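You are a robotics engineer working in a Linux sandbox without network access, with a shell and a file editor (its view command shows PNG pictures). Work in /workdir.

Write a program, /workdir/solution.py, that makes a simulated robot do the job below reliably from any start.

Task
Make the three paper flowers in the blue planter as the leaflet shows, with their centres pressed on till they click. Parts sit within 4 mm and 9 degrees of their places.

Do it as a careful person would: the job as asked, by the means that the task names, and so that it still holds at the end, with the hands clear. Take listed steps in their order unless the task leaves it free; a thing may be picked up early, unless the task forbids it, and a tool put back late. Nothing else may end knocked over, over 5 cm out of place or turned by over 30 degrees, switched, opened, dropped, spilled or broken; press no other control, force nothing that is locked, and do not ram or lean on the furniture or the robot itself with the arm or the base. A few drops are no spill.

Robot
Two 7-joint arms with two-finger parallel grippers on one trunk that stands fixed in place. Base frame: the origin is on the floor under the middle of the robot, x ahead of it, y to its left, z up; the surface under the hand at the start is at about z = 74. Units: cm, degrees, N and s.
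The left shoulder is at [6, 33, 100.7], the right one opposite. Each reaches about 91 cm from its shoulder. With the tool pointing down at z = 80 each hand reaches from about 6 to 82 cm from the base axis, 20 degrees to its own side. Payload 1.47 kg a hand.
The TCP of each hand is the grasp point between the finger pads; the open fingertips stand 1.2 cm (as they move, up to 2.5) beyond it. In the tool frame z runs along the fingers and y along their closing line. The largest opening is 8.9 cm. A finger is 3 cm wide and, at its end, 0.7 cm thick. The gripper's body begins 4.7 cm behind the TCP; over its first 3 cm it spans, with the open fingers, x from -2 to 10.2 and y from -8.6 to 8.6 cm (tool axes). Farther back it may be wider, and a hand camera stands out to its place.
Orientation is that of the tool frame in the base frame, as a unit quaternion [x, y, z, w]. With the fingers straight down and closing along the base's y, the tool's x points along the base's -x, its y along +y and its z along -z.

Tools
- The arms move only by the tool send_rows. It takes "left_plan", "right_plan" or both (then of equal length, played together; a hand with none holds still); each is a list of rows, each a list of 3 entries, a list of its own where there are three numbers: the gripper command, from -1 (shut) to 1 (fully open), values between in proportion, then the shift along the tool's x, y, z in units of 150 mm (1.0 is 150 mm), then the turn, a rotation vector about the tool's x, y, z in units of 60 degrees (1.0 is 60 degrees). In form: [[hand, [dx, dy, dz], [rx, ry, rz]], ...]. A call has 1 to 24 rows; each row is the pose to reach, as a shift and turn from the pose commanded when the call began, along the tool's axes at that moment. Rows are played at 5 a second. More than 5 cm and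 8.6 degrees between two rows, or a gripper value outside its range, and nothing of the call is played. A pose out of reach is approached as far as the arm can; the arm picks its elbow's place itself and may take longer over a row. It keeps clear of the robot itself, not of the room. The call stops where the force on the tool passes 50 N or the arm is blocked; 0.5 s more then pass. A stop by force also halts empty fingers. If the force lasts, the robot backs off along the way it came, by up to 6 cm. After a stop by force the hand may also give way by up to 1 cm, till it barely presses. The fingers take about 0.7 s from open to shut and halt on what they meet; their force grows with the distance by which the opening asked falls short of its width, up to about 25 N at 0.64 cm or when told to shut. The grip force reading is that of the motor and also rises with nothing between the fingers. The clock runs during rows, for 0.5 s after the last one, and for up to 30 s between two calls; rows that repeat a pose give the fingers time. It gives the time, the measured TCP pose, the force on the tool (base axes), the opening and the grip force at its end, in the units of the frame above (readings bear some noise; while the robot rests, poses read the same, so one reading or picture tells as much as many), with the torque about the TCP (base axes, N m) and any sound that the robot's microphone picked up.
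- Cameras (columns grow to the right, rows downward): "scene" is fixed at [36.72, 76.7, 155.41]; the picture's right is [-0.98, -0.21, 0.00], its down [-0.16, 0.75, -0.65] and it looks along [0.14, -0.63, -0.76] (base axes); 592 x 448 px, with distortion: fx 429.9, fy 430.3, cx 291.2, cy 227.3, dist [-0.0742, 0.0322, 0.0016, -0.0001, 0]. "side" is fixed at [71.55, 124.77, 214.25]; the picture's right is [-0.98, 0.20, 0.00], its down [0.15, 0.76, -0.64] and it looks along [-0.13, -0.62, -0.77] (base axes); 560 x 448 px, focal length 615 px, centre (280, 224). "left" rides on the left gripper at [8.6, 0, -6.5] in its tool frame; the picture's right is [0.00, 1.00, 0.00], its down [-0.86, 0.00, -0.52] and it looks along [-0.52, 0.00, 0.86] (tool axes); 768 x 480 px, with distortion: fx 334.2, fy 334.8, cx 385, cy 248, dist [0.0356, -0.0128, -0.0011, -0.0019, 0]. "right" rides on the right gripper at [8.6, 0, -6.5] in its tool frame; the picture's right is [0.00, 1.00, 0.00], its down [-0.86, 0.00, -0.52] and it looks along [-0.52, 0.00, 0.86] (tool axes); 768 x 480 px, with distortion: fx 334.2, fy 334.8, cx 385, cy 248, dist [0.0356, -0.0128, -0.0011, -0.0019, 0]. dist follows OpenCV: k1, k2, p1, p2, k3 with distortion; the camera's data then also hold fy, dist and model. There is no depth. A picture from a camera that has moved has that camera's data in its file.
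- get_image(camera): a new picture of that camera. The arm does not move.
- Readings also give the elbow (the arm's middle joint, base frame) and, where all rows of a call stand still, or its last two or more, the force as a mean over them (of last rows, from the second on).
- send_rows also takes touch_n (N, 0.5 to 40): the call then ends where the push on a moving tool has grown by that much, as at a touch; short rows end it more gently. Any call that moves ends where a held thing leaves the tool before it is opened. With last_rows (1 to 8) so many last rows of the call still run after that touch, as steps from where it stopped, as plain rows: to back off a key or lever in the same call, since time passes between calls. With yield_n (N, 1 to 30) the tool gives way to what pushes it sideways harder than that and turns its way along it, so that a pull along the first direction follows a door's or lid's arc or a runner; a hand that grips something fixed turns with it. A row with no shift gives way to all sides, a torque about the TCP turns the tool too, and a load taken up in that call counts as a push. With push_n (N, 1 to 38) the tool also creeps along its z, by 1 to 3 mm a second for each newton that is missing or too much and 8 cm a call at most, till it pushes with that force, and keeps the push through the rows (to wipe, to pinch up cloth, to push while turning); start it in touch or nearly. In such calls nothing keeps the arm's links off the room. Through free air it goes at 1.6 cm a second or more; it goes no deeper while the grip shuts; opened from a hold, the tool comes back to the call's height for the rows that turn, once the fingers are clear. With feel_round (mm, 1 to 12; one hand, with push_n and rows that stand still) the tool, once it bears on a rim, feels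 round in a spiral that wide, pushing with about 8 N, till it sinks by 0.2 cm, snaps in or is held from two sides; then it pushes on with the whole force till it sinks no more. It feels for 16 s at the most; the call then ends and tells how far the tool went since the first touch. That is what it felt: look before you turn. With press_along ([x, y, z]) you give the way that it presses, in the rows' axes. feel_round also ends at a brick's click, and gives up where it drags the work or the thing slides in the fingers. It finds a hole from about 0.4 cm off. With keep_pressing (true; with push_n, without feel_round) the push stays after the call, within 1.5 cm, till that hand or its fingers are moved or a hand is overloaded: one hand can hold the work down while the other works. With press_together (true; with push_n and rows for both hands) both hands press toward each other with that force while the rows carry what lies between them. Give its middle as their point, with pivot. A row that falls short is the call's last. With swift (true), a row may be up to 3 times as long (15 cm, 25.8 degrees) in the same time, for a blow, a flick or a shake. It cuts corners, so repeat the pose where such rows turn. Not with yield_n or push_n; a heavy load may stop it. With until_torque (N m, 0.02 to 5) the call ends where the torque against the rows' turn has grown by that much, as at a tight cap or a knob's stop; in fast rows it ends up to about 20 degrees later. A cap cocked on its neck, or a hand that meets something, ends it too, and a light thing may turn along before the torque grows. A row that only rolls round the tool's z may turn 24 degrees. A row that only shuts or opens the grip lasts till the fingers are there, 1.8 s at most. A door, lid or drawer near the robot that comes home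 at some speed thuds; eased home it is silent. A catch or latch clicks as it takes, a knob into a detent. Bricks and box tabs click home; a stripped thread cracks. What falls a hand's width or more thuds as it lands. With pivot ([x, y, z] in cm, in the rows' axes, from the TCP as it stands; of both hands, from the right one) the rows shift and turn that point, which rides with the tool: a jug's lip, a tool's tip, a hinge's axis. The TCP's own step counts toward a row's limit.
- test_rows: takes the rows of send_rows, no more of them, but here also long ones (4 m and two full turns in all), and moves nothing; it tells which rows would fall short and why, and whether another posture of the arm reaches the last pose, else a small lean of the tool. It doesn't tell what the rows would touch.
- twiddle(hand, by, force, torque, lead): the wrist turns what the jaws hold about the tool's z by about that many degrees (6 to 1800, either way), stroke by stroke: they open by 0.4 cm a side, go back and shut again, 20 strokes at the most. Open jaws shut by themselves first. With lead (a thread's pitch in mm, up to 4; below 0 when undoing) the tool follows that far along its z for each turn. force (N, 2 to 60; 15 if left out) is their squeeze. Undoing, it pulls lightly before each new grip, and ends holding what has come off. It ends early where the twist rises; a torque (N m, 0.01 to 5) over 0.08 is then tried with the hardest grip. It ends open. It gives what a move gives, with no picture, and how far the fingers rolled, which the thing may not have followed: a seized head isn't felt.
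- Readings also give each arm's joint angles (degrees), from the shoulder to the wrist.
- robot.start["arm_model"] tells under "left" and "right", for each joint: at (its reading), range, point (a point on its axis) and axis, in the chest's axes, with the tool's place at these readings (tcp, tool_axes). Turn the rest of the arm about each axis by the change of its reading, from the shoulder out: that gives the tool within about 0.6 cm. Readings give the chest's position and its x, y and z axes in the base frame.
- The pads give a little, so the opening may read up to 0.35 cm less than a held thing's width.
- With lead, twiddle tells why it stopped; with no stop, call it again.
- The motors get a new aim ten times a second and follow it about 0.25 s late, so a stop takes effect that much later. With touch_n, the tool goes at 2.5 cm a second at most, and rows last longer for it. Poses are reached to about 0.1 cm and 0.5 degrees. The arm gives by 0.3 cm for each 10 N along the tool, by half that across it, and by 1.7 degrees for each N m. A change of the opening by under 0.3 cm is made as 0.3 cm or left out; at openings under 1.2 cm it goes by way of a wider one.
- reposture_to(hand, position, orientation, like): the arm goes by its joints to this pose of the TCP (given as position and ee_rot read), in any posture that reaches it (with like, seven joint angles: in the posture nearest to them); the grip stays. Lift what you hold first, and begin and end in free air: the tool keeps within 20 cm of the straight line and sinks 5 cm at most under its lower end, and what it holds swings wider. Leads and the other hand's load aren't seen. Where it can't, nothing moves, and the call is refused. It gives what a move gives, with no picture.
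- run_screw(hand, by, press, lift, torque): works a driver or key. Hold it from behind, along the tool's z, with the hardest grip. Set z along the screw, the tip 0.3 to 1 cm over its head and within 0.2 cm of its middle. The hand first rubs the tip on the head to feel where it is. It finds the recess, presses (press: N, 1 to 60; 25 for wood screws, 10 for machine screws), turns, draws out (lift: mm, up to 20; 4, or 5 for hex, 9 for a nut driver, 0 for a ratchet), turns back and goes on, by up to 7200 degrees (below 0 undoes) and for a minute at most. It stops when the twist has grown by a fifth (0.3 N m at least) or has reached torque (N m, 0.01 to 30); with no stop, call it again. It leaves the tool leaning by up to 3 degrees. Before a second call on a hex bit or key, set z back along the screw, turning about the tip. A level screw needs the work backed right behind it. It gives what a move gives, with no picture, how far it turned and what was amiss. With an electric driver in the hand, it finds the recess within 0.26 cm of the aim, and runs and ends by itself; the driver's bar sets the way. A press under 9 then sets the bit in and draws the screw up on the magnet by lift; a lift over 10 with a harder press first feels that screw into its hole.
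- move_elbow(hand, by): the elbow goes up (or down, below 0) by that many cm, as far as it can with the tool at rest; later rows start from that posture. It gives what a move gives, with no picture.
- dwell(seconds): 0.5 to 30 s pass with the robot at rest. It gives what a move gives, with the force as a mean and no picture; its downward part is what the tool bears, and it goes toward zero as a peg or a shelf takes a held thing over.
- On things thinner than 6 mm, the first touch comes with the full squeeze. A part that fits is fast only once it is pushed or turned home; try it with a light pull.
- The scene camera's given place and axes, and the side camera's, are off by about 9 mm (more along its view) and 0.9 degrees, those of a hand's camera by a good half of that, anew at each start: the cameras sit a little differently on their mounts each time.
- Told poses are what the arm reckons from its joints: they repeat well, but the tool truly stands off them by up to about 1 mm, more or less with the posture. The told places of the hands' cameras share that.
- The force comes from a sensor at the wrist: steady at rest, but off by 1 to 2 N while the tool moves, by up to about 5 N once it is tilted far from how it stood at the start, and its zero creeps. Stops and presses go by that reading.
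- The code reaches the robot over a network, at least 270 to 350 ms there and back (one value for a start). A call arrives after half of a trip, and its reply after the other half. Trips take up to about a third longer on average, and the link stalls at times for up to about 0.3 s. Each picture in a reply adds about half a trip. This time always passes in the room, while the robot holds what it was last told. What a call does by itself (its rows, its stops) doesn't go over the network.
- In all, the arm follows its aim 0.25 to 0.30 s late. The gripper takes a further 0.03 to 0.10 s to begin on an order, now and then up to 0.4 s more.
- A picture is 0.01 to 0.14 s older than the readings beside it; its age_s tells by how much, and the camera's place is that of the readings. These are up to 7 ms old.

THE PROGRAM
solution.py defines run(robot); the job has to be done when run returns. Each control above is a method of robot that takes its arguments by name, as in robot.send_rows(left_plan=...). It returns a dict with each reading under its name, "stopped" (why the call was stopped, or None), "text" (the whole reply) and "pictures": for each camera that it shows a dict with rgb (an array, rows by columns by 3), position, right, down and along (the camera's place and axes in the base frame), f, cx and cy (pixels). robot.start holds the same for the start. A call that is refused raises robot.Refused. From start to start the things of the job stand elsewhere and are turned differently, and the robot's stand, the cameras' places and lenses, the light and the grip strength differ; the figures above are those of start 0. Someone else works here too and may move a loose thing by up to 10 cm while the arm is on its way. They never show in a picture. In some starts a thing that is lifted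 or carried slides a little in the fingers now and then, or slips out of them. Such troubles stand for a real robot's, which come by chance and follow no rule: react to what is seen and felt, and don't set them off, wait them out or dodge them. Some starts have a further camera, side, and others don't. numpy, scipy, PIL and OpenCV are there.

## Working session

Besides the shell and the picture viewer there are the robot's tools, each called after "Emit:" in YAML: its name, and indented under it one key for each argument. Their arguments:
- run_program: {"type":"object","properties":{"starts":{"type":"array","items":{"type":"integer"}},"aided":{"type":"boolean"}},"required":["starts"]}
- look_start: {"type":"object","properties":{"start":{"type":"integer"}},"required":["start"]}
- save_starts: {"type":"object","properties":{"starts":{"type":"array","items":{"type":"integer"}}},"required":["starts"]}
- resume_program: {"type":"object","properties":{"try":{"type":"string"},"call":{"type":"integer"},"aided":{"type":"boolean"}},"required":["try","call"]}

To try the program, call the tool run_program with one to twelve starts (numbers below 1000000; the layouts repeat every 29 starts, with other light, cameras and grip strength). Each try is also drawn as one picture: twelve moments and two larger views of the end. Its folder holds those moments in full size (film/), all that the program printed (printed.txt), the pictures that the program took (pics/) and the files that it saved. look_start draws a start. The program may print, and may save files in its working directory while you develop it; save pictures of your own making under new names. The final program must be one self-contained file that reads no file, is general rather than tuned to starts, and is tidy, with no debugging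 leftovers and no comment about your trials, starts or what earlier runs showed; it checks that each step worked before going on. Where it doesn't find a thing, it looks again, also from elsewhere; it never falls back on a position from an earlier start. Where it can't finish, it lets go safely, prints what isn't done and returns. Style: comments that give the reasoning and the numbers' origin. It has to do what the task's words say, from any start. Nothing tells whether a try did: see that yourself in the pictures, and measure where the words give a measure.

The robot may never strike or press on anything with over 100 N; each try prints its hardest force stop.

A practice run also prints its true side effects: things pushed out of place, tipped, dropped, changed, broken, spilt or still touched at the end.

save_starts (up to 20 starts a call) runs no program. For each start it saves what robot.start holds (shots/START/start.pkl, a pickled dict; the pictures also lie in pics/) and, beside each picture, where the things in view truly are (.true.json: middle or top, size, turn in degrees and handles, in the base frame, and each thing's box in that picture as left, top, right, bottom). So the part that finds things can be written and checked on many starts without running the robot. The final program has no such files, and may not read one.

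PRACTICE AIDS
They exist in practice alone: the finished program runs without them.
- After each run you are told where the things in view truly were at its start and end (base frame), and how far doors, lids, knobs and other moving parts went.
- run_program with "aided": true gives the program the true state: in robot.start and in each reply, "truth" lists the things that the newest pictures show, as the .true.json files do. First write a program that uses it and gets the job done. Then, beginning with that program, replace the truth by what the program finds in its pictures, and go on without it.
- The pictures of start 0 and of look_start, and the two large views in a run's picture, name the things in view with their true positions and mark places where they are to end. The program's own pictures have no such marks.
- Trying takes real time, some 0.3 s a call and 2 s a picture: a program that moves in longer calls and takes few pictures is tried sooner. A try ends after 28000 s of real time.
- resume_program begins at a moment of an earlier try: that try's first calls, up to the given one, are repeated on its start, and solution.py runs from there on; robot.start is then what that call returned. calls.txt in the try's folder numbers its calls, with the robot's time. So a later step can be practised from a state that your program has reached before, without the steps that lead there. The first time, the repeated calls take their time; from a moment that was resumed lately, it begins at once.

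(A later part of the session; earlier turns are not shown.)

```bash
cd /workdir/w; wc -l src/*.py; cat src/a_base.py src/b_parts.py
```

```text
  116 src/a_base.py
  136 src/b_parts.py
  291 src/c_vision.py
  161 src/d_arm.py
  159 src/e_motion.py
  326 src/f_bench.py
  195 src/g_grasp.py
  275 src/h_job.py
 1659 total
"""Make three paper flowers in the blue planter.

The hand cameras are calibrated on the planter's holes. Parts are found by colour and
located by fitting their outlines to several pictures. Each is taken by its hub with the
corners of the finger pads, the hand leaning so that its camera looks down the hub, and is
lowered on to its stem by sight and touch. Every step is checked before the next.

Units are cm, degrees and N. A pose is a 4x4 matrix in the base frame.
"""
import collections
import copy
import functools
import itertools

import cv2
import numpy as np
from scipy import ndimage
from scipy.optimize import least_squares
from scipy.spatial.transform import Rotation


class Trouble(Exception):
    """A step went wrong, or cannot be done from the present state."""


# ---------------------------------------------------------------- geometry

UP = np.array([0.0, 0.0, 1.0])
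norm = np.linalg.norm


def rotation(vector):
    return cv2.Rodrigues(np.radians(np.asarray(vector, float)))[0]


def turn_of(matrix):
    return np.degrees(Rotation.from_matrix(matrix[:3, :3]).as_rotvec())


def frame(point=(0, 0, 0), axes=None):
    pose = np.eye(4)
    pose[:3, 3] = point
    if axes is not None:
        pose[:3, :3] = axes
    return pose


def rigid(pose):
    """The pose with its axes made square again, so that rounding errors cannot grow."""
    return frame(pose[:3, 3], Rotation.from_matrix(pose[:3, :3]).as_matrix())


def inverse(pose):
    return frame(-pose[:3, 3] @ pose[:3, :3], pose[:3, :3].T)


def apply(pose, points):
    return np.asarray(points, float) @ pose[:3, :3].T + pose[:3, 3]


def shifted(pose, vector):
    return frame(pose[:3, 3] + vector, pose[:3, :3])


def spin(angle):
    return frame(axes=rotation(UP * angle))


def heading(vector):
    return np.degrees(np.arctan2(vector[1], vector[0]))


def angle_between(a, b):
    return np.degrees(np.arctan2(norm(np.cross(a, b)), np.dot(a, b)))


def wrap(angle, period=360.0):
    return (angle + period / 2) % period - period / 2


def tipped(axis):
    """The shortest rotation that takes z to this axis."""
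    about = np.cross(UP, axis)
    about = about / norm(about) if norm(about) > 1e-6 else np.array([1.0, 0, 0])
    return rotation(about * angle_between(UP, axis))


def leaning(yaw, pitch):
    """Tool axes. At pitch 0 the fingers point down; at yaw 0 the camera is on the robot's side.
    A pitch below 0 leans the hand away from the camera, which then rides over the fingertips."""
    return rotation([0, 0, yaw]) @ rotation([0, 180 - pitch, 0])


def between(start, end, part):
    turn = turn_of(inverse(start) @ end)
    return frame(start[:3, 3] * (1 - part) + end[:3, 3] * part, start[:3, :3] @ rotation(turn * part))


def circle(radius, z, count=20):
    angles = np.arange(count) * 2 * np.pi / count
    return np.column_stack([radius * np.cos(angles), radius * np.sin(angles), np.full(count, z)])


def lathe(*profile):
    """Points of a round solid, from (radius, height) pairs."""
    return np.vstack([circle(radius, z) for radius, z in profile])


def grid(*ranges):
    return np.stack(np.meshgrid(*ranges, indexing="ij"), -1)


def corners(low, high):
    return grid(*zip(low, high)).reshape(-1, 3).astype(float)


# ---------------------------------------------------------------- the things of the job

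TABLE = 74.0
BOARD = 0.8                      # thickness of the boards that some parts lie on
PLANTER_SIZE = (24.0, 5.4, 4.7)
HOLES = (-8.8, 8.8, 0.0)         # along the planter; the ends first, as the tall flower overhangs them
HOLE_DEPTH = 3.5
SOCKET_HEIGHT = 2.8              # the stems wait in wooden sockets
COLLAR = 5.25                    # a stem's foot to the top of its collar
TIP = 3.1                        # length of the thin wooden tip over the green shaft


class Kind:
    """A shape, as measured in calibrated close-ups. Its frame is at its foot, z along its axis.
    The outlines are convex solids and thin sheets; folds is its symmetry, 0 if it is round."""

    def __init__(self, name, solids, sheets=(), radius=0.0, bore=0.0, folds=0):
        self.name, self.radius, self.bore, self.folds = name, radius, bore, folds
        outlines = list(solids) + list(sheets)
        self.points = np.vstack(outlines)
        self.cuts = np.cumsum([len(outline) for outline in outlines])[:-1]
        self.solids = len(solids)
        self.height = max(solid[:, 2].max() for solid in solids)
        self.span = norm(self.points[:, :2], axis=1).max()
        self.middle = np.array([0, 0, (self.points[:, 2].min() + self.height) / 2])
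        self.cloud = np.vstack([solid[::4] for solid in solids] + [sheet[::3] for sheet in sheets])
        self.marks = self.cloud                 # the points that a picture of it should show
        self.core = None                        # a piece that is left out when it is compared with a picture
        self.blank, self.blank_side = None, 0   # a piece of another colour, seen from above (1) or below (-1)

    def above(self, depth):
        """What shows of this shape when it stands so deep in a hole."""
        shape = copy.copy(self)
        shape.points = np.maximum(self.points, [-np.inf, -np.inf, depth])
        return shape


def petalled(name, radius, height, bore, folds, profile, cup):
    """A hub with petals. A petal's profile lists radius, half width and height; its sides curl up."""
    r, half, z = np.array(profile).T
    side = np.column_stack([r, half, z + cup * half ** 2])
    petal = np.vstack([side, side[::-1] * [1, -1, 1]])
    petals = [apply(spin(360 * i / folds), petal) for i in range(folds)]
    kind = Kind(name, [lathe((radius, 0), (radius, height))], petals, radius, bore, folds)
    kind.core = Kind("hub", [lathe((radius - 0.1, 0.2), (radius - 0.1, height))])   # bore, peg and shaded side
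    kind.marks = kind.cloud[norm(kind.cloud[:, :2], axis=1) > kind.span / 2]
    return kind


def stem_kind(name, length):
    """Only the green of a stem is drawn, as its tip has the colour of the table."""
    shaft = lathe((0.52, 0), (0.52, length - TIP))
    collar = lathe((0.52, COLLAR - 0.65), (0.9, COLLAR - 0.2), (0.9, COLLAR))
    kind = Kind(name, [shaft, collar], radius=0.52)
    kind.height, kind.middle = length, UP * length / 2
    kind.blank, kind.blank_side = Kind("tip", [lathe((0.29, length - TIP), (0.29, length))]), 1
    kind.cloud = np.vstack([circle(0.3 if z > length - TIP else 0.52, z, 4) for z in np.arange(length, 0, -1.1)]
                           + [circle(0.9, COLLAR, 6)])
    kind.marks = lathe((0.7, length - TIP), (0.7, length - TIP - 1.5))
    return kind


def planter_kind():
    length, width, height = PLANTER_SIZE
    kind = Kind("planter", [corners((-length / 2, -width / 2, 0), (length / 2, width / 2, height))], folds=2)
    kind.cloud = grid(np.linspace(-length / 2, length / 2, 21), [-width / 2, 0, width / 2],
                      np.linspace(1, height, 4)).reshape(-1, 3)
    return kind


PLANTER = planter_kind()
HOLE = Kind("hole", [circle(0.9, 0)])
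SOCKET = Kind("socket", [lathe((1.6, 0), (1.6, SOCKET_HEIGHT))])
SHORT, TALL = stem_kind("short stem", 13.6), stem_kind("tall stem", 17.6)
LEAF = petalled("leaf pair", 0.92, 1.33, 0.62, 2, cup=-0.03, profile=[
    (0.9, 0.3, 0.2), (1.2, 0.55, 0.24), (1.6, 0.87, 0.36), (2.0, 1.06, 0.5), (2.4, 1.12, 0.64),
    (3.0, 0.92, 0.88), (3.5, 0.5, 1.13), (3.97, 0.01, 1.38)])
LARGE = petalled("large ring", 0.8, 1.1, 0.35, 8, cup=-0.04, profile=[
    (0.8, 0.33, 0.2), (1.6, 0.7, 0.4), (2.3, 1.06, 0.66), (2.7, 1.04, 0.84), (3.1, 0.93, 1.03),
    (3.5, 0.62, 1.28), (3.79, 0.08, 1.48)])
SMALL = petalled("small ring", 0.8, 1.3, 0.35, 6, cup=-0.04, profile=[
    (0.8, 0.2, 0.12), (1.2, 0.5, 0.27), (1.6, 0.78, 0.47), (1.97, 0.89, 0.7), (2.27, 0.79, 0.88),
    (2.53, 0.49, 1.06), (2.67, 0.05, 1.2)])
CENTRE = Kind("centre", [lathe((1.04, 0), (1.04, 1.15), (0.8, 1.55))], radius=1.04, bore=0.33)
CENTRE.blank, CENTRE.blank_side = Kind("bore", [circle(CENTRE.bore, 0)]), -1
STEMS = (SHORT, TALL)


class Thing:
    def __init__(self, kind, colour, pose):
        self.kind, self.colour, self.pose = kind, colour, pose
        self.flower = None    # the hole of the planter that it is mounted over
        self.sunk = 0.0       # how much of its height is out of sight
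        self.failed = []      # the tool axes with which it could not be taken
        self.misfit = 1.0     # how badly its last fit agreed with the pictures
        self.clicked = False

    def __str__(self):
        return f"{self.colour} {self.kind.name}"

    @property
    def shape(self):
        return self.kind.above(self.sunk) if self.sunk else self.kind

    @property
    def top(self):
        return apply(self.pose, self.kind.points)[:, 2].max()

    @property
    def middle(self):
        return apply(self.pose, self.kind.middle)

    @property
    def cloud(self):
        return apply(self.pose, self.kind.cloud)

    @property
    def tilt(self):
        return angle_between(self.pose[:3, 2], UP)


def fingertip(gap):
    """How far the fingertips stand beyond the TCP. Each finger swings on 5.5 cm links."""
    return np.sqrt(5.5 ** 2 - (gap / 2 - 0.9) ** 2) - 3.0


def finger_boxes(gap):
    """The finger on the +y side as boxes in the tool frame: pad, back plate, and links."""
    tip, y = fingertip(gap), gap / 2
    return [((-1.5, y, tip - 3.9), (1.5, y + 0.7, tip)),
            ((-0.9, y, tip - 3.9), (0.9, y + 1.4, tip - 0.9)),
            ((-1.5, y, tip - 5.3), (1.5, y + 2.2, tip - 3.6)),
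            ((-1.5, y, tip - 6.5), (1.5, y + 3.6, tip - 4.9)),
            ((-1.5, 0, -9.0), (1.5, max(6.3, y + 4.2), tip - 6.0))]
```

```bash
cd /workdir/w; cat src/c_vision.py
```

```text
# ---------------------------------------------------------------- vision

CAMERA_IN_TOOL = rigid(frame((8.6, 0, -6.5), np.array([[0, 1, 0], [-0.8562, 0, -0.5166], [-0.5166, 0, 0.8562]]).T))

# Colours as (log R/G, log B/G) less those of the table in the same camera, which takes out shade
# and colour cast. Wood has several: the table, its dark grain, its glare, and the boards.
COLOURS = {"wood": [(0.0, 0.0), (0.04, -0.07), (-0.05, 0.08), (-0.10, -0.01)],
           "white": [(-0.21, 0.22)], "blue": [(-0.39, 0.39)], "pink": [(0.33, 0.46)],
           "purple": [(0.03, 0.71)], "orange": [(0.19, -0.29), (0.26, -0.45)],
           "yellow": [(-0.06, -0.63), (0.05, -0.6), (0.05, -0.42)], "green": [(-0.57, -0.27), (-0.48, -0.33)]}
# Glare pales these colours. The paler tones count only where they are much brighter than the table.
GLARE = {"white": [(-0.28, 0.3)], "yellow": [(-0.14, -0.45), (-0.22, -0.3)]}
NAMES = list(COLOURS)
# Petals tint their own shadow, and the planter's sides are as blue as its top. These are told
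# from the thing by being darker than the brightest of it nearby, by this much (log).
SHADOW = {"pink": 0.7, "orange": 0.7, "purple": 0.7, "blue": 0.5}


def chroma(rgb):
    """Per pixel: log R/G, log B/G, log G, and by how much overexposure may have cut the first."""
    r, g, b = np.moveaxis(np.log(rgb.astype(np.float32) + 4), -1, 0)
    return np.stack([r - g, b - g, g, np.float32(0.2) * (rgb[..., 0] > 248)], -1)


def colour_distances(tones):
    slack = tones[..., 3] / 2
    red, blue, dim = tones[..., 0] + slack, tones[..., 1], np.maximum(0.45 - tones[..., 2], 0) ** 2

    def squared_distance(a, b):
        return np.maximum(np.abs(red - a) - slack, 0) ** 2 + (blue - b) ** 2

    return np.sqrt([np.min([squared_distance(*tone) for tone in COLOURS[name]]
                           + [squared_distance(*tone) + dim for tone in GLARE.get(name, ())], axis=0) for name in NAMES])


def likeness(tones, colour, cell):
    """From 0 to 1: whether each pixel is nearer to this colour than to any other."""
    distances, own = colour_distances(tones), NAMES.index(colour)
    labels = distances.argmin(0)
    # Blends at an edge pass through third colours, so only those that fill some area are rivals.
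    rivals = [i for i in range(len(NAMES)) if i != own
              and (NAMES[i] == "wood" or cv2.erode((labels == i).astype(np.uint8), disc(0.25 / cell)).any())]
    lead = distances[rivals].min(0) - distances[own] + 0.12 * (colour == "green")   # blur eats into dark green
    like = np.clip(0.5 + lead / 0.12, 0, 1)
    if colour in SHADOW:
        nearby = np.ones((int(1.0 / cell) | 1,) * 2, np.uint8)
        brightest = cv2.dilate(np.where(like > 0.9, tones[..., 2], -9).astype(np.float32), nearby)
        like *= np.clip(0.5 + (tones[..., 2] - brightest + SHADOW[colour]) / 0.3, 0, 1)
    if colour == "yellow":   # a centre's bore shows as a dark spot within the yellow
        light = tones[..., 2].astype(np.float32)
        like *= np.clip((light - cv2.morphologyEx(light, cv2.MORPH_CLOSE, disc(0.45 / cell)) + 0.6) / 0.35, 0, 1)
    return like.astype(np.float32)


def disc(radius):
    return cv2.getStructuringElement(cv2.MORPH_ELLIPSE, (2 * round(radius) + 1,) * 2)


def paint(canvas, kind, pixels, value=255):
    """Fill a shape's silhouette, given the pixels of its points."""
    for i, outline in enumerate(np.split(np.round(pixels * 8).astype(np.int32), kind.cuts)):
        cv2.fillPoly(canvas, [cv2.convexHull(outline) if i < kind.solids else outline], value, shift=3)


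class View:
    """A picture of a hand camera, with the state of that hand when it was taken."""

    def __init__(self, picture, arm):
        self.arm, self.rgb, self.gap = arm, picture["rgb"], arm.gap
        axes = np.column_stack([picture[name] for name in ("right", "down", "along")])
        self.told = rigid(frame(picture["position"], axes))
        self.focal = np.array([picture["f"], picture.get("fy", picture["f"])])
        self.centre = np.array([picture["cx"], picture["cy"]])
        self.lens = np.array(picture.get("dist", np.zeros(5)), float)
        self.size = np.array(self.rgb.shape[1::-1])
        self.load, self.hold = arm.load, arm.hold

    @property
    def camera(self):
        return shifted(self.told @ self.arm.mount, self.arm.offset)

    @property
    def tool(self):
        return shifted(self.told @ inverse(CAMERA_IN_TOOL), self.arm.offset)

    def imagined(self, tool):
        """The same camera with the tool at another pose, to tell what it would have in sight there."""
        view = copy.copy(self)
        view.told = shifted(tool, -self.arm.offset) @ CAMERA_IN_TOOL
        view.gap, view.load, view.hold = self.arm.gap, self.arm.load, self.arm.hold
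        return view

    def labels(self):
        tones = chroma(cv2.GaussianBlur(self.rgb, (0, 0), 0.8)) - self.arm.table_colour
        return colour_distances(tones).argmin(0).astype(np.uint8)

    def bare(self):
        """Where the picture shows a stretch of wood, rather than a speck of brown in something else."""
        wood = (self.labels == NAMES.index("wood")) & (chroma(self.rgb)[..., 2] > self.arm.table_colour[2] - 1.1)
        return cv2.erode(cv2.morphologyEx(wood.astype(np.uint8), cv2.MORPH_OPEN, disc(9)), disc(2)) * self.unhidden()

    def distort(self, flat):
        """Pixels of points on the camera's plane z = 1. The lens model holds only within the picture."""
        k1, k2, p1, p2, k3 = self.lens
        x, y = flat[..., 0], flat[..., 1]
        r2 = np.minimum(x * x + y * y, 2.2)
        radial = 1 + r2 * (k1 + r2 * (k2 + r2 * k3))
        bent = np.stack([x * radial + 2 * p1 * x * y + p2 * (r2 + 2 * x * x),
                         y * radial + 2 * p2 * x * y + p1 * (r2 + 2 * y * y)], -1)
        return bent * self.focal + self.centre

    def project(self, points):
        local = apply(inverse(self.camera), points)
        return self.distort(np.clip(local[..., :2] / np.maximum(local[..., 2:], 0.1), -9, 9))

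    def sample(self, image, pixels, blend=cv2.INTER_LINEAR):
        return cv2.remap(image, pixels.astype(np.float32), None, blend)

    def unhidden(self, shapes=()):
        """1 where neither the fingers nor these shapes (kind, pose) are, with 5 pixels to spare."""
        fingers = Kind("fingers", [corners(*box) * [1, side, 1] for box in finger_boxes(self.gap)[:4] for side in (1, -1)])
        canvas = np.zeros(self.rgb.shape[:2], np.uint8)
        for kind, pose in [(fingers, self.tool), *shapes]:
            paint(canvas, kind, self.project(apply(pose, kind.points)))
        canvas[[0, -1]] = canvas[:, [0, -1]] = 255
        return (cv2.dilate(canvas, disc(5)) == 0).astype(np.uint8)


class Patch:
    """An undistorted cut-out round a shape, with cells of a given size at the shape's distance.
    It holds how much each cell looks like the shape, to be compared with the drawn silhouette."""

    def __init__(self, view, shape, colour, pose, hidden=(), margin=0.6, cell=0.06):
        self.view, self.shape, self.cell, self.back = view, shape, cell, inverse(view.camera)
        local = apply(self.back @ pose, shape.points)
        self.scale = max(local[:, 2].mean(), 5.0) / cell
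        flat = local[:, :2] / np.maximum(local[:, 2:], 2.0) * self.scale
        edge = view.size / 2 / view.focal * self.scale
        self.corner = np.floor(np.clip(flat.min(0) - margin / cell, -edge, edge))
        far = np.clip(flat.max(0) + margin / cell, -edge, edge)
        self.width, self.height = np.maximum(far - self.corner, 2).astype(int)
        cells = grid(np.arange(self.height), np.arange(self.width))[..., ::-1]
        pixels = view.distort((cells + self.corner) / self.scale)
        smooth = cv2.GaussianBlur(view.rgb, (0, 0), max(0.6, 0.4 * view.focal[0] / self.scale))
        self.tones = chroma(view.sample(smooth, pixels)) - view.arm.table_colour
        self.weight = view.sample(view.unhidden(hidden), pixels).astype(np.float32)
        self.seen = likeness(self.tones, colour, cell) if colour else None
        if shape.core:
            self.weight *= 1 - self.draw(pose, shape.core)

    def cells(self, pose, points):
        local = apply(self.back @ pose, points)
        return local[:, :2] / np.maximum(local[:, 2:], 1.0) * self.scale - self.corner

    def draw(self, pose, shape=None):
        """A silhouette, drawn three times as fine for soft edges."""
        shape = shape or self.shape
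        canvas = np.zeros((3 * self.height, 3 * self.width), np.uint8)
        paint(canvas, shape, 3 * self.cells(pose, shape.points) + 1)
        if shape.blank and (inverse(self.back @ pose)[2, 3] - shape.blank.middle[2]) * shape.blank_side > 0:
            paint(canvas, shape.blank, 3 * self.cells(pose, shape.blank.points) + 1, 0)
        return cv2.resize(canvas, (self.width, self.height), interpolation=cv2.INTER_AREA) / np.float32(255)

    def difference(self, pose):
        """Drawn less seen. Blur moves all colour edges in or out a little, so an even rim is taken off."""
        drawn = self.draw(pose)
        wrong, rim = (cv2.GaussianBlur(image * self.weight, (0, 0), 1.3) for image in
                      (drawn - self.seen, cv2.morphologyEx(drawn, cv2.MORPH_GRADIENT, disc(1))))
        return wrong - rim * np.clip(np.vdot(wrong, rim) / (np.vdot(rim, rim) + 1), -0.6, 0.6)

    def areas(self, pose):
        """The areas that disagree, that are drawn and in sight, and that are drawn at all."""
        drawn = self.draw(pose)
        wrong = np.clip(2 * np.abs(self.difference(pose)) - 0.4, 0, 1) * cv2.dilate(drawn, disc(0.3 / self.cell))
        return np.array([wrong.sum(), (drawn * self.weight).sum(), drawn.sum()]) * self.cell ** 2


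def misfit(patches, pose):
    """The share of the visible silhouette that disagrees with the pictures; 1 if little is visible."""
    wrong, visible, drawn = sum(patch.areas(pose) for patch in patches)
    return wrong / visible if visible > 0.1 * drawn + 0.5 else 1.0


def fit(patches, kind, expected, spread, start=None, joint=None, rounds=10):
    """The pose whose silhouettes agree best with the patches (Gauss-Newton), and its cost. spread says how
    far off the expected pose may be, along and about the axes of joint: the shape's middle, unless given."""
    joint = expected @ frame(kind.middle) if joint is None else joint
    rest = inverse(joint) @ expected

    def posed(change):
        return joint @ frame(change[:3], rotation(change[3:])) @ rest

    def residual(change):
        # Scaled so that 10 cm of outline that lie 0.2 mm off count about as much as one spread.
        pose = posed(change)
        return np.concatenate([patch.difference(pose).ravel() * 30 * patch.cell for patch in patches] + [change / spread])

    offset = np.eye(4) if start is None else inverse(joint) @ start @ inverse(rest)
    change = np.r_[offset[:3, 3], turn_of(offset)]
    lever = max(1.5, kind.span, kind.height / 2)
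    probes = 0.7 * patches[0].cell * np.r_[np.ones(3), np.full(3, np.degrees(1 / lever))]
    now = residual(change)
    for _ in range(rounds):
        jacobian = np.column_stack([(residual(change + probe) - residual(change - probe)) / (2 * probe.sum())
                                    for probe in np.diag(probes)])
        step = -np.linalg.solve(jacobian.T @ jacobian, jacobian.T @ now)
        after, step = min(((residual(change + step * gain), step * gain) for gain in (0.4, 1.0, 2.5)),
                          key=lambda trial: norm(trial[0]))
        if norm(after) > norm(now):
            break
        now, change = after, change + step
        if np.abs(step / probes).max() < 0.1:
            break
    return rigid(posed(change)), float(now @ now)


class Map:
    """The share of the views that show each colour at the cells of a level plane."""
    CELL = 0.3
    XY = grid(np.arange(26, 104, CELL), np.arange(-78, 78, CELL))

    def __init__(self, views, z, shapes=()):
        points = np.dstack([self.XY, np.full(self.XY.shape[:2], z)])
        self.votes = np.zeros((len(NAMES), *self.XY.shape[:2]), np.float32)
        for view in views:
            pixels = view.project(points)
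            load = [(view.load.kind, view.tool @ view.hold)] if view.load else []
            labels = view.sample((view.labels + 1) * view.unhidden([*shapes, *load]), pixels, cv2.INTER_NEAREST)
            self.votes += labels == np.arange(1, len(NAMES) + 1)[:, None, None]
        self.count = self.votes.sum(0)

    def share(self, colour):
        return self.votes[NAMES.index(colour)] / np.maximum(self.count, 1)

    @classmethod
    def bare(cls, views, z):
        """The cells at this height through which some view sees wood."""
        points = np.dstack([cls.XY, np.full(cls.XY.shape[:2], z)])
        return np.any([view.sample(view.bare, view.project(points), cv2.INTER_NEAREST) for view in views], axis=0)

    @classmethod
    def footprint(cls, kind, pose, grow=0.0):
        canvas = np.zeros(cls.XY.shape[:2], np.uint8)
        paint(canvas, kind, (apply(pose, kind.points)[:, 1::-1] - cls.XY[0, 0, ::-1]) / cls.CELL)
        return cv2.dilate(canvas, disc(grow / cls.CELL)) > 0

    @classmethod
    def matches(cls, share, kind, least, most):
        """Poses at which the shape's top view is full of the colour and a band round it is not."""
        size = int((kind.span + 2.0) / cls.CELL)
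        yaws = np.arange(0, 360 / kind.folds, 60 / kind.span) if kind.folds else [0.0]
        scores = []
        for yaw in yaws:
            inside = np.zeros((2 * size + 1,) * 2, np.uint8)
            paint(inside, kind, apply(spin(yaw), kind.points)[:, 1::-1] / cls.CELL + size)
            band = cv2.dilate(inside, disc(1.8 / cls.CELL)) - cv2.dilate(inside, disc(0.3 / cls.CELL))
            scores.append(cv2.filter2D(share, -1, inside / inside.sum() - band / band.sum()))
        best, which = np.max(scores, axis=0), np.argmax(scores, axis=0)
        for _ in range(most):
            cell = np.unravel_index(best.argmax(), best.shape)
            if best[cell] < least:
                return
            yield frame((*cls.XY[cell], TABLE)) @ spin(yaws[which[cell]])
            best[norm(cls.XY - cls.XY[cell], axis=-1) < max(2.0, 0.9 * kind.span)] = 0


def find_hole(view, point):
    """The middle of the planter's dark hole near this point, on the level of the point; or None."""
    cell, size = 0.05, 44
    cells = grid(*[np.arange(-size, size + 1) * cell] * 2)
    pixels = view.project(point + np.dstack([cells, np.zeros(cells.shape[:2])]))
    load = [(view.load.kind, view.tool @ view.hold)] if view.load else []
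    unhidden = view.sample(view.unhidden(load), pixels) > 0
    blue = view.sample(view.rgb[..., 2].astype(np.float32), pixels)
    depth = blue / np.maximum(cv2.morphologyEx(cv2.blur(blue, (3, 3)), cv2.MORPH_CLOSE, disc(0.9 / cell)), 1)
    blobs, count = ndimage.label((depth < 0.62) & unhidden)
    for blob in (blobs == i + 1 for i in range(count)):
        if not 0.8 < blob.sum() * cell ** 2 < 1.5:   # the holes are 1.2 cm across
            continue
        middle = cells[blob].mean(0)
        radius = norm(cells - middle, axis=-1)
        around = (radius > 0.8) & (radius < 1.0)
        on_top = view.sample(view.labels, pixels, cv2.INTER_NEAREST)[around] == NAMES.index("blue")
        if radius[blob].max() < 0.75 and unhidden[radius < 0.8].all() and on_top.mean() > 0.6:
            dark = np.clip((0.85 - depth) / 0.3, 0, 1) * (radius < 0.8)
            return point + np.r_[np.tensordot(dark, cells, 2) / dark.sum(), 0]
    return None
```

```bash
cd /workdir/w; cat src/d_arm.py src/e_motion.py
```

```text
# ---------------------------------------------------------------- arms

FULL_GAP = 8.9
WRIST_BEHIND = 24.7   # from the TCP back to the sixth joint, by the arm model
REACH = 63.5          # shoulder to wrist: 64.9 at full stretch, where the arm moves badly
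NEAREST = 27.0        # nearer than this the forearm folds on to the upper arm


class Arm:
    """One arm with its gripper and camera. Poses are where the camera says that the tool is."""

    def __init__(self, robot, name, readings):
        self.robot, self.name, self.readings = robot, name, readings
        self.side = 1 if name == "left" else -1
        model = robot.start["arm_model"][name]
        chest = frame(readings["chest position"], np.array(readings["chest axes"]).T)
        self.zero = np.array(model["at"])
        self.limits = np.array(model["range"]) + [6, -6]
        self.pivots = apply(chest, model["point"])
        self.axes = np.array(model["axis"]) @ chest[:3, :3].T
        self.axes /= norm(self.axes, axis=1, keepdims=True)
        self.tool = rigid(chest @ frame(model["tcp"], np.array(model["tool_axes"]).T))
        self.limits[5, 0] = 10        # at 0 the wrist's first and last joints line up, and it turns wildly
        self.shoulder = self.pivots[0]
        self.mount = np.eye(4)        # the camera's true seat, seen from its told one
        self.offset = np.zeros(3)     # takes this arm's measurements into the frame of both
        self.error = np.eye(4)        # the tool by the camera less the tool by the joints, up to 2.5 mm
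        self.table_colour = None
        self.opening = self.gap
        self.load = None              # the thing in the fingers
        self.hold = None              # its pose in the tool frame
        self.grasped = None           # the same as it was when taken, or after it last slid
        self.clicked = False          # whether a snap has been heard since this was last reset
        self.view = View(robot.start["pictures"][name], self)   # the newest picture

    @property
    def joints(self):
        return np.array(self.readings[self.name + "_joint angles"], float)

    @property
    def gap(self):
        return float(self.readings[self.name + "_finger_gap"])

    @property
    def force(self):
        return np.array(self.readings[self.name + "_force"], float)

    @property
    def told(self):
        axes = Rotation.from_quat(self.readings[self.name + "_ee_rot"]).as_matrix()
        return frame(self.readings[self.name + "_position"], axes)

    @property
    def pose(self):
        told = self.told
        return frame(told[:3, 3] + self.error[:3, 3], told[:3, :3] @ self.error[:3, :3])

    def forward(self, joints):
        """The tool's pose, and each joint's point and axis."""
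        axes, point = np.eye(3), np.zeros(3)
        pivots, hinges = np.empty((7, 3)), np.empty((7, 3))
        for i, turn in enumerate(self.axes * (joints - self.zero)[:, None]):
            pivots[i], hinges[i] = axes @ self.pivots[i] + point, axes @ self.axes[i]
            axes = axes @ rotation(turn)
            point = pivots[i] - axes @ self.pivots[i]
        return frame(point, axes) @ self.tool, pivots, hinges

    def solve(self, pose):
        """Joint angles for a pose, or None. The spare freedom keeps the third and fifth joints near
        zero: the elbow then stands over the line from shoulder to wrist, not out in the room."""
        wrist = pose[:3, 3] - WRIST_BEHIND * pose[:3, 2] - self.shoulder
        if norm(wrist) > REACH + 8:   # the sixth joint lies 7.6 beside the tool's axis
            return None
        joints = np.array([-self.side * heading(wrist), 15, 0, 85, 0, 70, 0])
        now, _, hinges = self.forward(joints)
        rest = now[:3, :3].T @ pose[:3, :3]
        roll = heading([rest[0, 0] + rest[1, 1], rest[1, 0] - rest[0, 1]])
        joints[6] = roll * np.sign(hinges[6] @ now[:3, 2])
        dislike = np.array([0, 0, 16, 0, 1, 0, 0])
        for _ in range(25):
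            now, pivots, hinges = self.forward(joints)
            miss = np.r_[pose[:3, 3] - now[:3, 3], 20 * np.radians(turn_of(pose[:3, :3] @ now[:3, :3].T))]
            if np.abs(miss).max() < 0.05:
                joints[6] = wrap(joints[6])
                inside = np.all((joints > self.limits[:, 0]) & (joints < self.limits[:, 1]))
                return joints if inside and NEAREST < norm(pivots[5] - self.shoulder) < REACH else None
            jacobian = np.vstack([np.cross(hinges, now[:3, 3] - pivots).T, 20 * hinges.T])
            left, gains, right = np.linalg.svd(jacobian)
            step = np.degrees((miss @ left * gains / (gains ** 2 + 0.3)) @ right[:6])
            spare = right[6]
            step -= 0.7 * spare * (spare @ (dislike * (joints + step))) / (spare @ (dislike * spare) + 0.05)
            joints += step * min(1, 25 / np.abs(step).max())
            joints[3] = max(joints[3], 12)
        return None

    def call(self, control, **arguments):
        try:
            reply = getattr(self.robot, control)(**arguments)
        except self.robot.Refused as refusal:
            raise Trouble(f"{control} was refused: {refusal}") from None
        self.readings.update(reply)
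        self.clicked |= "snap" in str(reply.get("heard"))
        if self.load:
            self.load.pose = self.pose @ self.hold
        return reply

    def send(self, poses, **options):
        back = inverse(self.pose)
        command = float(np.clip(2 * self.opening / FULL_GAP - 1, -1, 1))
        rows = [[command, ((back @ pose)[:3, 3] / 15).tolist(), (turn_of(back @ pose) / 60).tolist()] for pose in poses]
        return self.call("send_rows", **{self.name + "_plan": rows}, **options)

    def line(self, goal, step=2.5, **options):
        """Go straight to a pose; the reply says whether something stopped the tool."""
        while True:
            start = self.pose
            way = inverse(start) @ goal
            count = int(max(norm(way[:3, 3]) / step, norm(turn_of(way)) / 6)) + 1
            reply = self.send([between(start, goal, (i + 1) / count) for i in range(min(count, 24))], **options)
            if count <= 24 or reply["stopped"]:
                return reply

    def move(self, goal, step=2.5):
        """Go straight to a pose through what should be free air."""
        reply = self.line(goal, step)
        if reply["stopped"] or norm(self.pose[:3, 3] - goal[:3, 3]) > 1:
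            raise Trouble(f"the {self.name} arm fell short: {reply['stopped']}")

    def swing(self, goal, joints, splits=2):
        """Go by the joints, as long runs of rows would let the elbow drift. The robot refuses
        very wide swings, which are then made in halves."""
        axes = Rotation.from_matrix(goal[:3, :3] @ self.error[:3, :3].T)
        try:
            reply = self.call("reposture_to", hand=self.name, position=(goal[:3, 3] - self.error[:3, 3]).tolist(),
                              orientation=axes.as_quat().tolist(), like=joints.tolist())
        except Trouble:
            if not splits:
                raise
            halfway = (self.joints + joints) / 2
            self.swing(self.forward(halfway)[0], halfway, splits - 1)
            return self.swing(goal, joints, splits - 1)
        if reply["stopped"]:
            raise Trouble(f"the {self.name} arm was stopped: {reply['stopped']}")

    def grip(self, opening):
        self.opening = opening
        return self.send([self.pose] * 2)

    def look(self):
        self.view = View(self.call("get_image", camera=self.name)["pictures"][self.name], self)
        self.trust(self.view)
        return self.view

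    def trust(self, view):
        """The camera's place agrees with the pictures better than the told pose of the tool does."""
        told, seen = self.told, view.tool
        self.error = frame(seen[:3, 3] - told[:3, 3], told[:3, :3].T @ seen[:3, :3])
        if self.load:
            self.load.pose = seen @ self.hold


# ---------------------------------------------------------------- moving among things

# The rest of the hand as boxes in the tool frame, +y half: the body in three steps, the box on
# its back, the camera and the camera's stalk. Measured in the fixed cameras' pictures.
HAND = [((-2.3, 0, -8), (2.3, 5.2, -4.7)), ((-3.0, 0, -11.5), (3.0, 5.2, -8)),
        ((-3.8, 0, -16), (3.8, 5.2, -11.5)), ((-5.5, 0, -12), (-3.2, 1.8, -8)),
        ((7.2, 0, -10), (11.3, 2.2, -5.8)), ((3.5, 0, -13.5), (8.5, 1.2, -8.5))]
LINK_RADII = np.array([9.0, 8.0, 8.0, 7.0, 5.5])
ROOMY = 2.5   # clearance for moves by the joints, whose path is known only to about 1 cm


def links(pose, pivots, hinges):
    """The arm as a chain of points: shoulder, elbow, both ends of the forearm, and down the wrist."""
    forearm = hinges[4] * (hinges[4] @ (pivots[5] - pivots[3]))
    return np.vstack([pivots[0], pivots[3], pivots[5] - forearm, pivots[5], apply(pose, [(0, 0, -25), (0, 0, -19)])])


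def box_distance(points, boxes):
    low, high = np.array(boxes, float).transpose(1, 0, 2)
    outside = np.maximum(np.maximum(low - points[:, None], points[:, None] - high), 0)
    return np.sqrt((outside ** 2).sum(-1).min(initial=1e4))


def clearance(arm, pose, joints, gap, cloud, mate=None, load=None):
    """How far the arm, hand and load (kind, pose in the tool) stay from a cloud of points and the table.
    The points of mate, the flower that is being worked on, do not count against pads and load."""
    boxes = finger_boxes(gap) + HAND
    back = inverse(pose)

    def near(points):
        local = apply(back, points)
        local = local[norm(local - [1, 0, -5], axis=1) < 19]
        local[:, 1] = np.abs(local[:, 1])
        return local

    room = box_distance(near(cloud), boxes)
    if mate is not None:   # it is centred between the fingers, so less room will do
        room = min(room, box_distance(near(mate), boxes[2:]) + 0.7)
    lowest = np.array(boxes[2:], float).mean(1) @ (pose[2, :3] * [1, 0, 1]) + pose[2, 3] - np.array(
        [np.abs(pose[2, :3]) @ [(b[0] - a[0]) / 2, b[1], (b[2] - a[2]) / 2] for a, b in boxes[2:]])
    room = min(room, lowest.min() - TABLE - BOARD)
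    if load:
        kind, hold = load
        local = apply(inverse(pose @ hold), cloud) - kind.middle
        beside = np.maximum(norm(local[:, :2], axis=1) - kind.span, 0)
        room = min(room, np.hypot(beside, np.maximum(np.abs(local[:, 2]) - kind.height / 2, 0)).min())
    chain = links(*arm.forward(joints))
    for start, end, radius in zip(chain, chain[1:], LINK_RADII):
        way, points = end - start, cloud - start
        along = np.clip(points @ way / (way @ way), 0, 1)
        room = min(room, np.sqrt(((points - along[:, None] * way) ** 2).sum(1).min()) - radius)
    return min(room, (chain[2:, 2] - LINK_RADII[1:]).min() - TABLE - BOARD)


def arm_cloud(arm, joints):
    """An arm at rest, as points that the other arm must keep clear of."""
    pose, *hinges = arm.forward(joints)
    chain = links(pose, *hinges)
    ball = lathe((0.7, -0.7), (1, 0), (0.7, 0.7))[::3]
    skin = [start + (end - start) * part + ball * radius for start, end, radius in zip(chain, chain[1:], LINK_RADII)
            for part in np.linspace(0, 1, int(norm(end - start) / 7) + 2)]
    hand = np.vstack([corners(*box) * [1, side, 1] for box in finger_boxes(arm.gap) + HAND for side in (1, -1)])
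    return np.vstack(skin + [apply(pose, hand)])


class Route:
    """Plans one arm's way among fixed points, with the opening and the load that it has now."""

    def __init__(self, arm, cloud):
        self.arm, self.cloud = arm, cloud
        self.load = (arm.load.kind, arm.hold) if arm.load else None

    def room(self, pose, joints):
        """Clearance, counting the table and the pegs on the boards against fingertips and load too."""
        ends = apply(pose, corners(*finger_boxes(self.arm.gap)[0]) * [1, 0, 1])
        if self.load:
            ends = np.vstack([ends, apply(pose @ self.load[1], self.load[0].points)])
        return min(clearance(self.arm, pose, joints, self.arm.gap, self.cloud, load=self.load),
                   ends[:, 2].min() - TABLE - BOARD)

    def roomy(self, pose, least):
        joints = self.arm.solve(pose)
        return joints is not None and self.room(pose, joints) > least

    def ladder(self, pose, joints):
        """Roomy places on the way straight up from a pose, bending in or out where the reach ends."""
        least = min(self.room(pose, joints) - 0.3, 1.0)
        rungs = []
        for _ in range(10):
            if self.room(pose, joints) > ROOMY:
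                rungs.append((pose, joints))
            inwards = (self.arm.shoulder - pose[:3, 3]) * [1, 1, 0]
            for bend in (0, 1.5, 3, -1.5, -3):
                higher = shifted(pose, 3 * UP + bend * inwards / norm(inwards))
                solved = self.arm.solve(higher)
                if solved is not None and self.room(higher, solved) > least:
                    pose, joints = higher, solved
                    break
            else:
                break
        return rungs

    def free(self, start, end):
        """Whether the way by the joints is roomy, and sags less than the 5 cm that the robot allows."""
        count = int(np.abs((end[1] - start[1]) * [1, 1, 0.7, 0.8, 0.5, 0.5, 0.25]).max() / 3) + 2
        floor = min(start[0][2, 3], end[0][2, 3]) - 4
        for part in sorted(np.arange(1, count) / count, key=lambda part: abs(part - 0.5)):
            joints = start[1] + (end[1] - start[1]) * part
            pose = self.arm.forward(joints)[0]
            if pose[2, 3] < floor or self.room(pose, joints) < ROOMY:
                return False
        return True

    def straight(self, goal):
        """Whether a nearby pose can be reached on a straight line, in the posture that the arm has."""
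        start, joints = self.arm.pose, self.arm.joints
        way = inverse(start) @ goal
        length, turn = norm(way[:3, 3]), norm(turn_of(way))
        if length > 22 or turn > 35:
            return False
        least = min(self.room(start, joints) - 0.3, 1.0)
        for part in np.linspace(0, 1, int(length / 1.5 + turn / 8) + 2)[1:]:
            pose, before = between(start, goal, part), joints
            joints = self.arm.solve(pose)
            if joints is None or np.abs(joints - before).max() > 30 or self.room(pose, joints) < least:
                return False
        return True

    def plan(self, goal, start=None):
        """The lowest pair of rungs, over the start (pose, joints) and over the goal, with a free way between."""
        joints = self.arm.solve(goal)
        if joints is None:
            return None
        pairs = itertools.product(enumerate(self.ladder(*(start or (self.arm.pose, self.arm.joints)))),
                                  enumerate(self.ladder(goal, joints)))
        for (_, start), (_, end) in sorted(pairs, key=lambda pair: pair[0][0] + pair[1][0]):
            if self.free(start, end):
                return start, end
        return None

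    def follow(self, goal):
        """Go to the goal; False if there is no way."""
        if self.straight(goal):
            self.arm.move(goal)
            return True
        for _ in range(4):
            plan = self.plan(goal)
            if plan is None:
                return False
            start, end = plan
            if norm(start[0][:3, 3] - self.arm.pose[:3, 3]) < 0.1:
                self.arm.swing(*end)
                if end[0] is not goal:
                    self.arm.move(goal)
                return True
            self.arm.move(start[0])   # then plan again, from the posture that the arm has chosen
        return False
```

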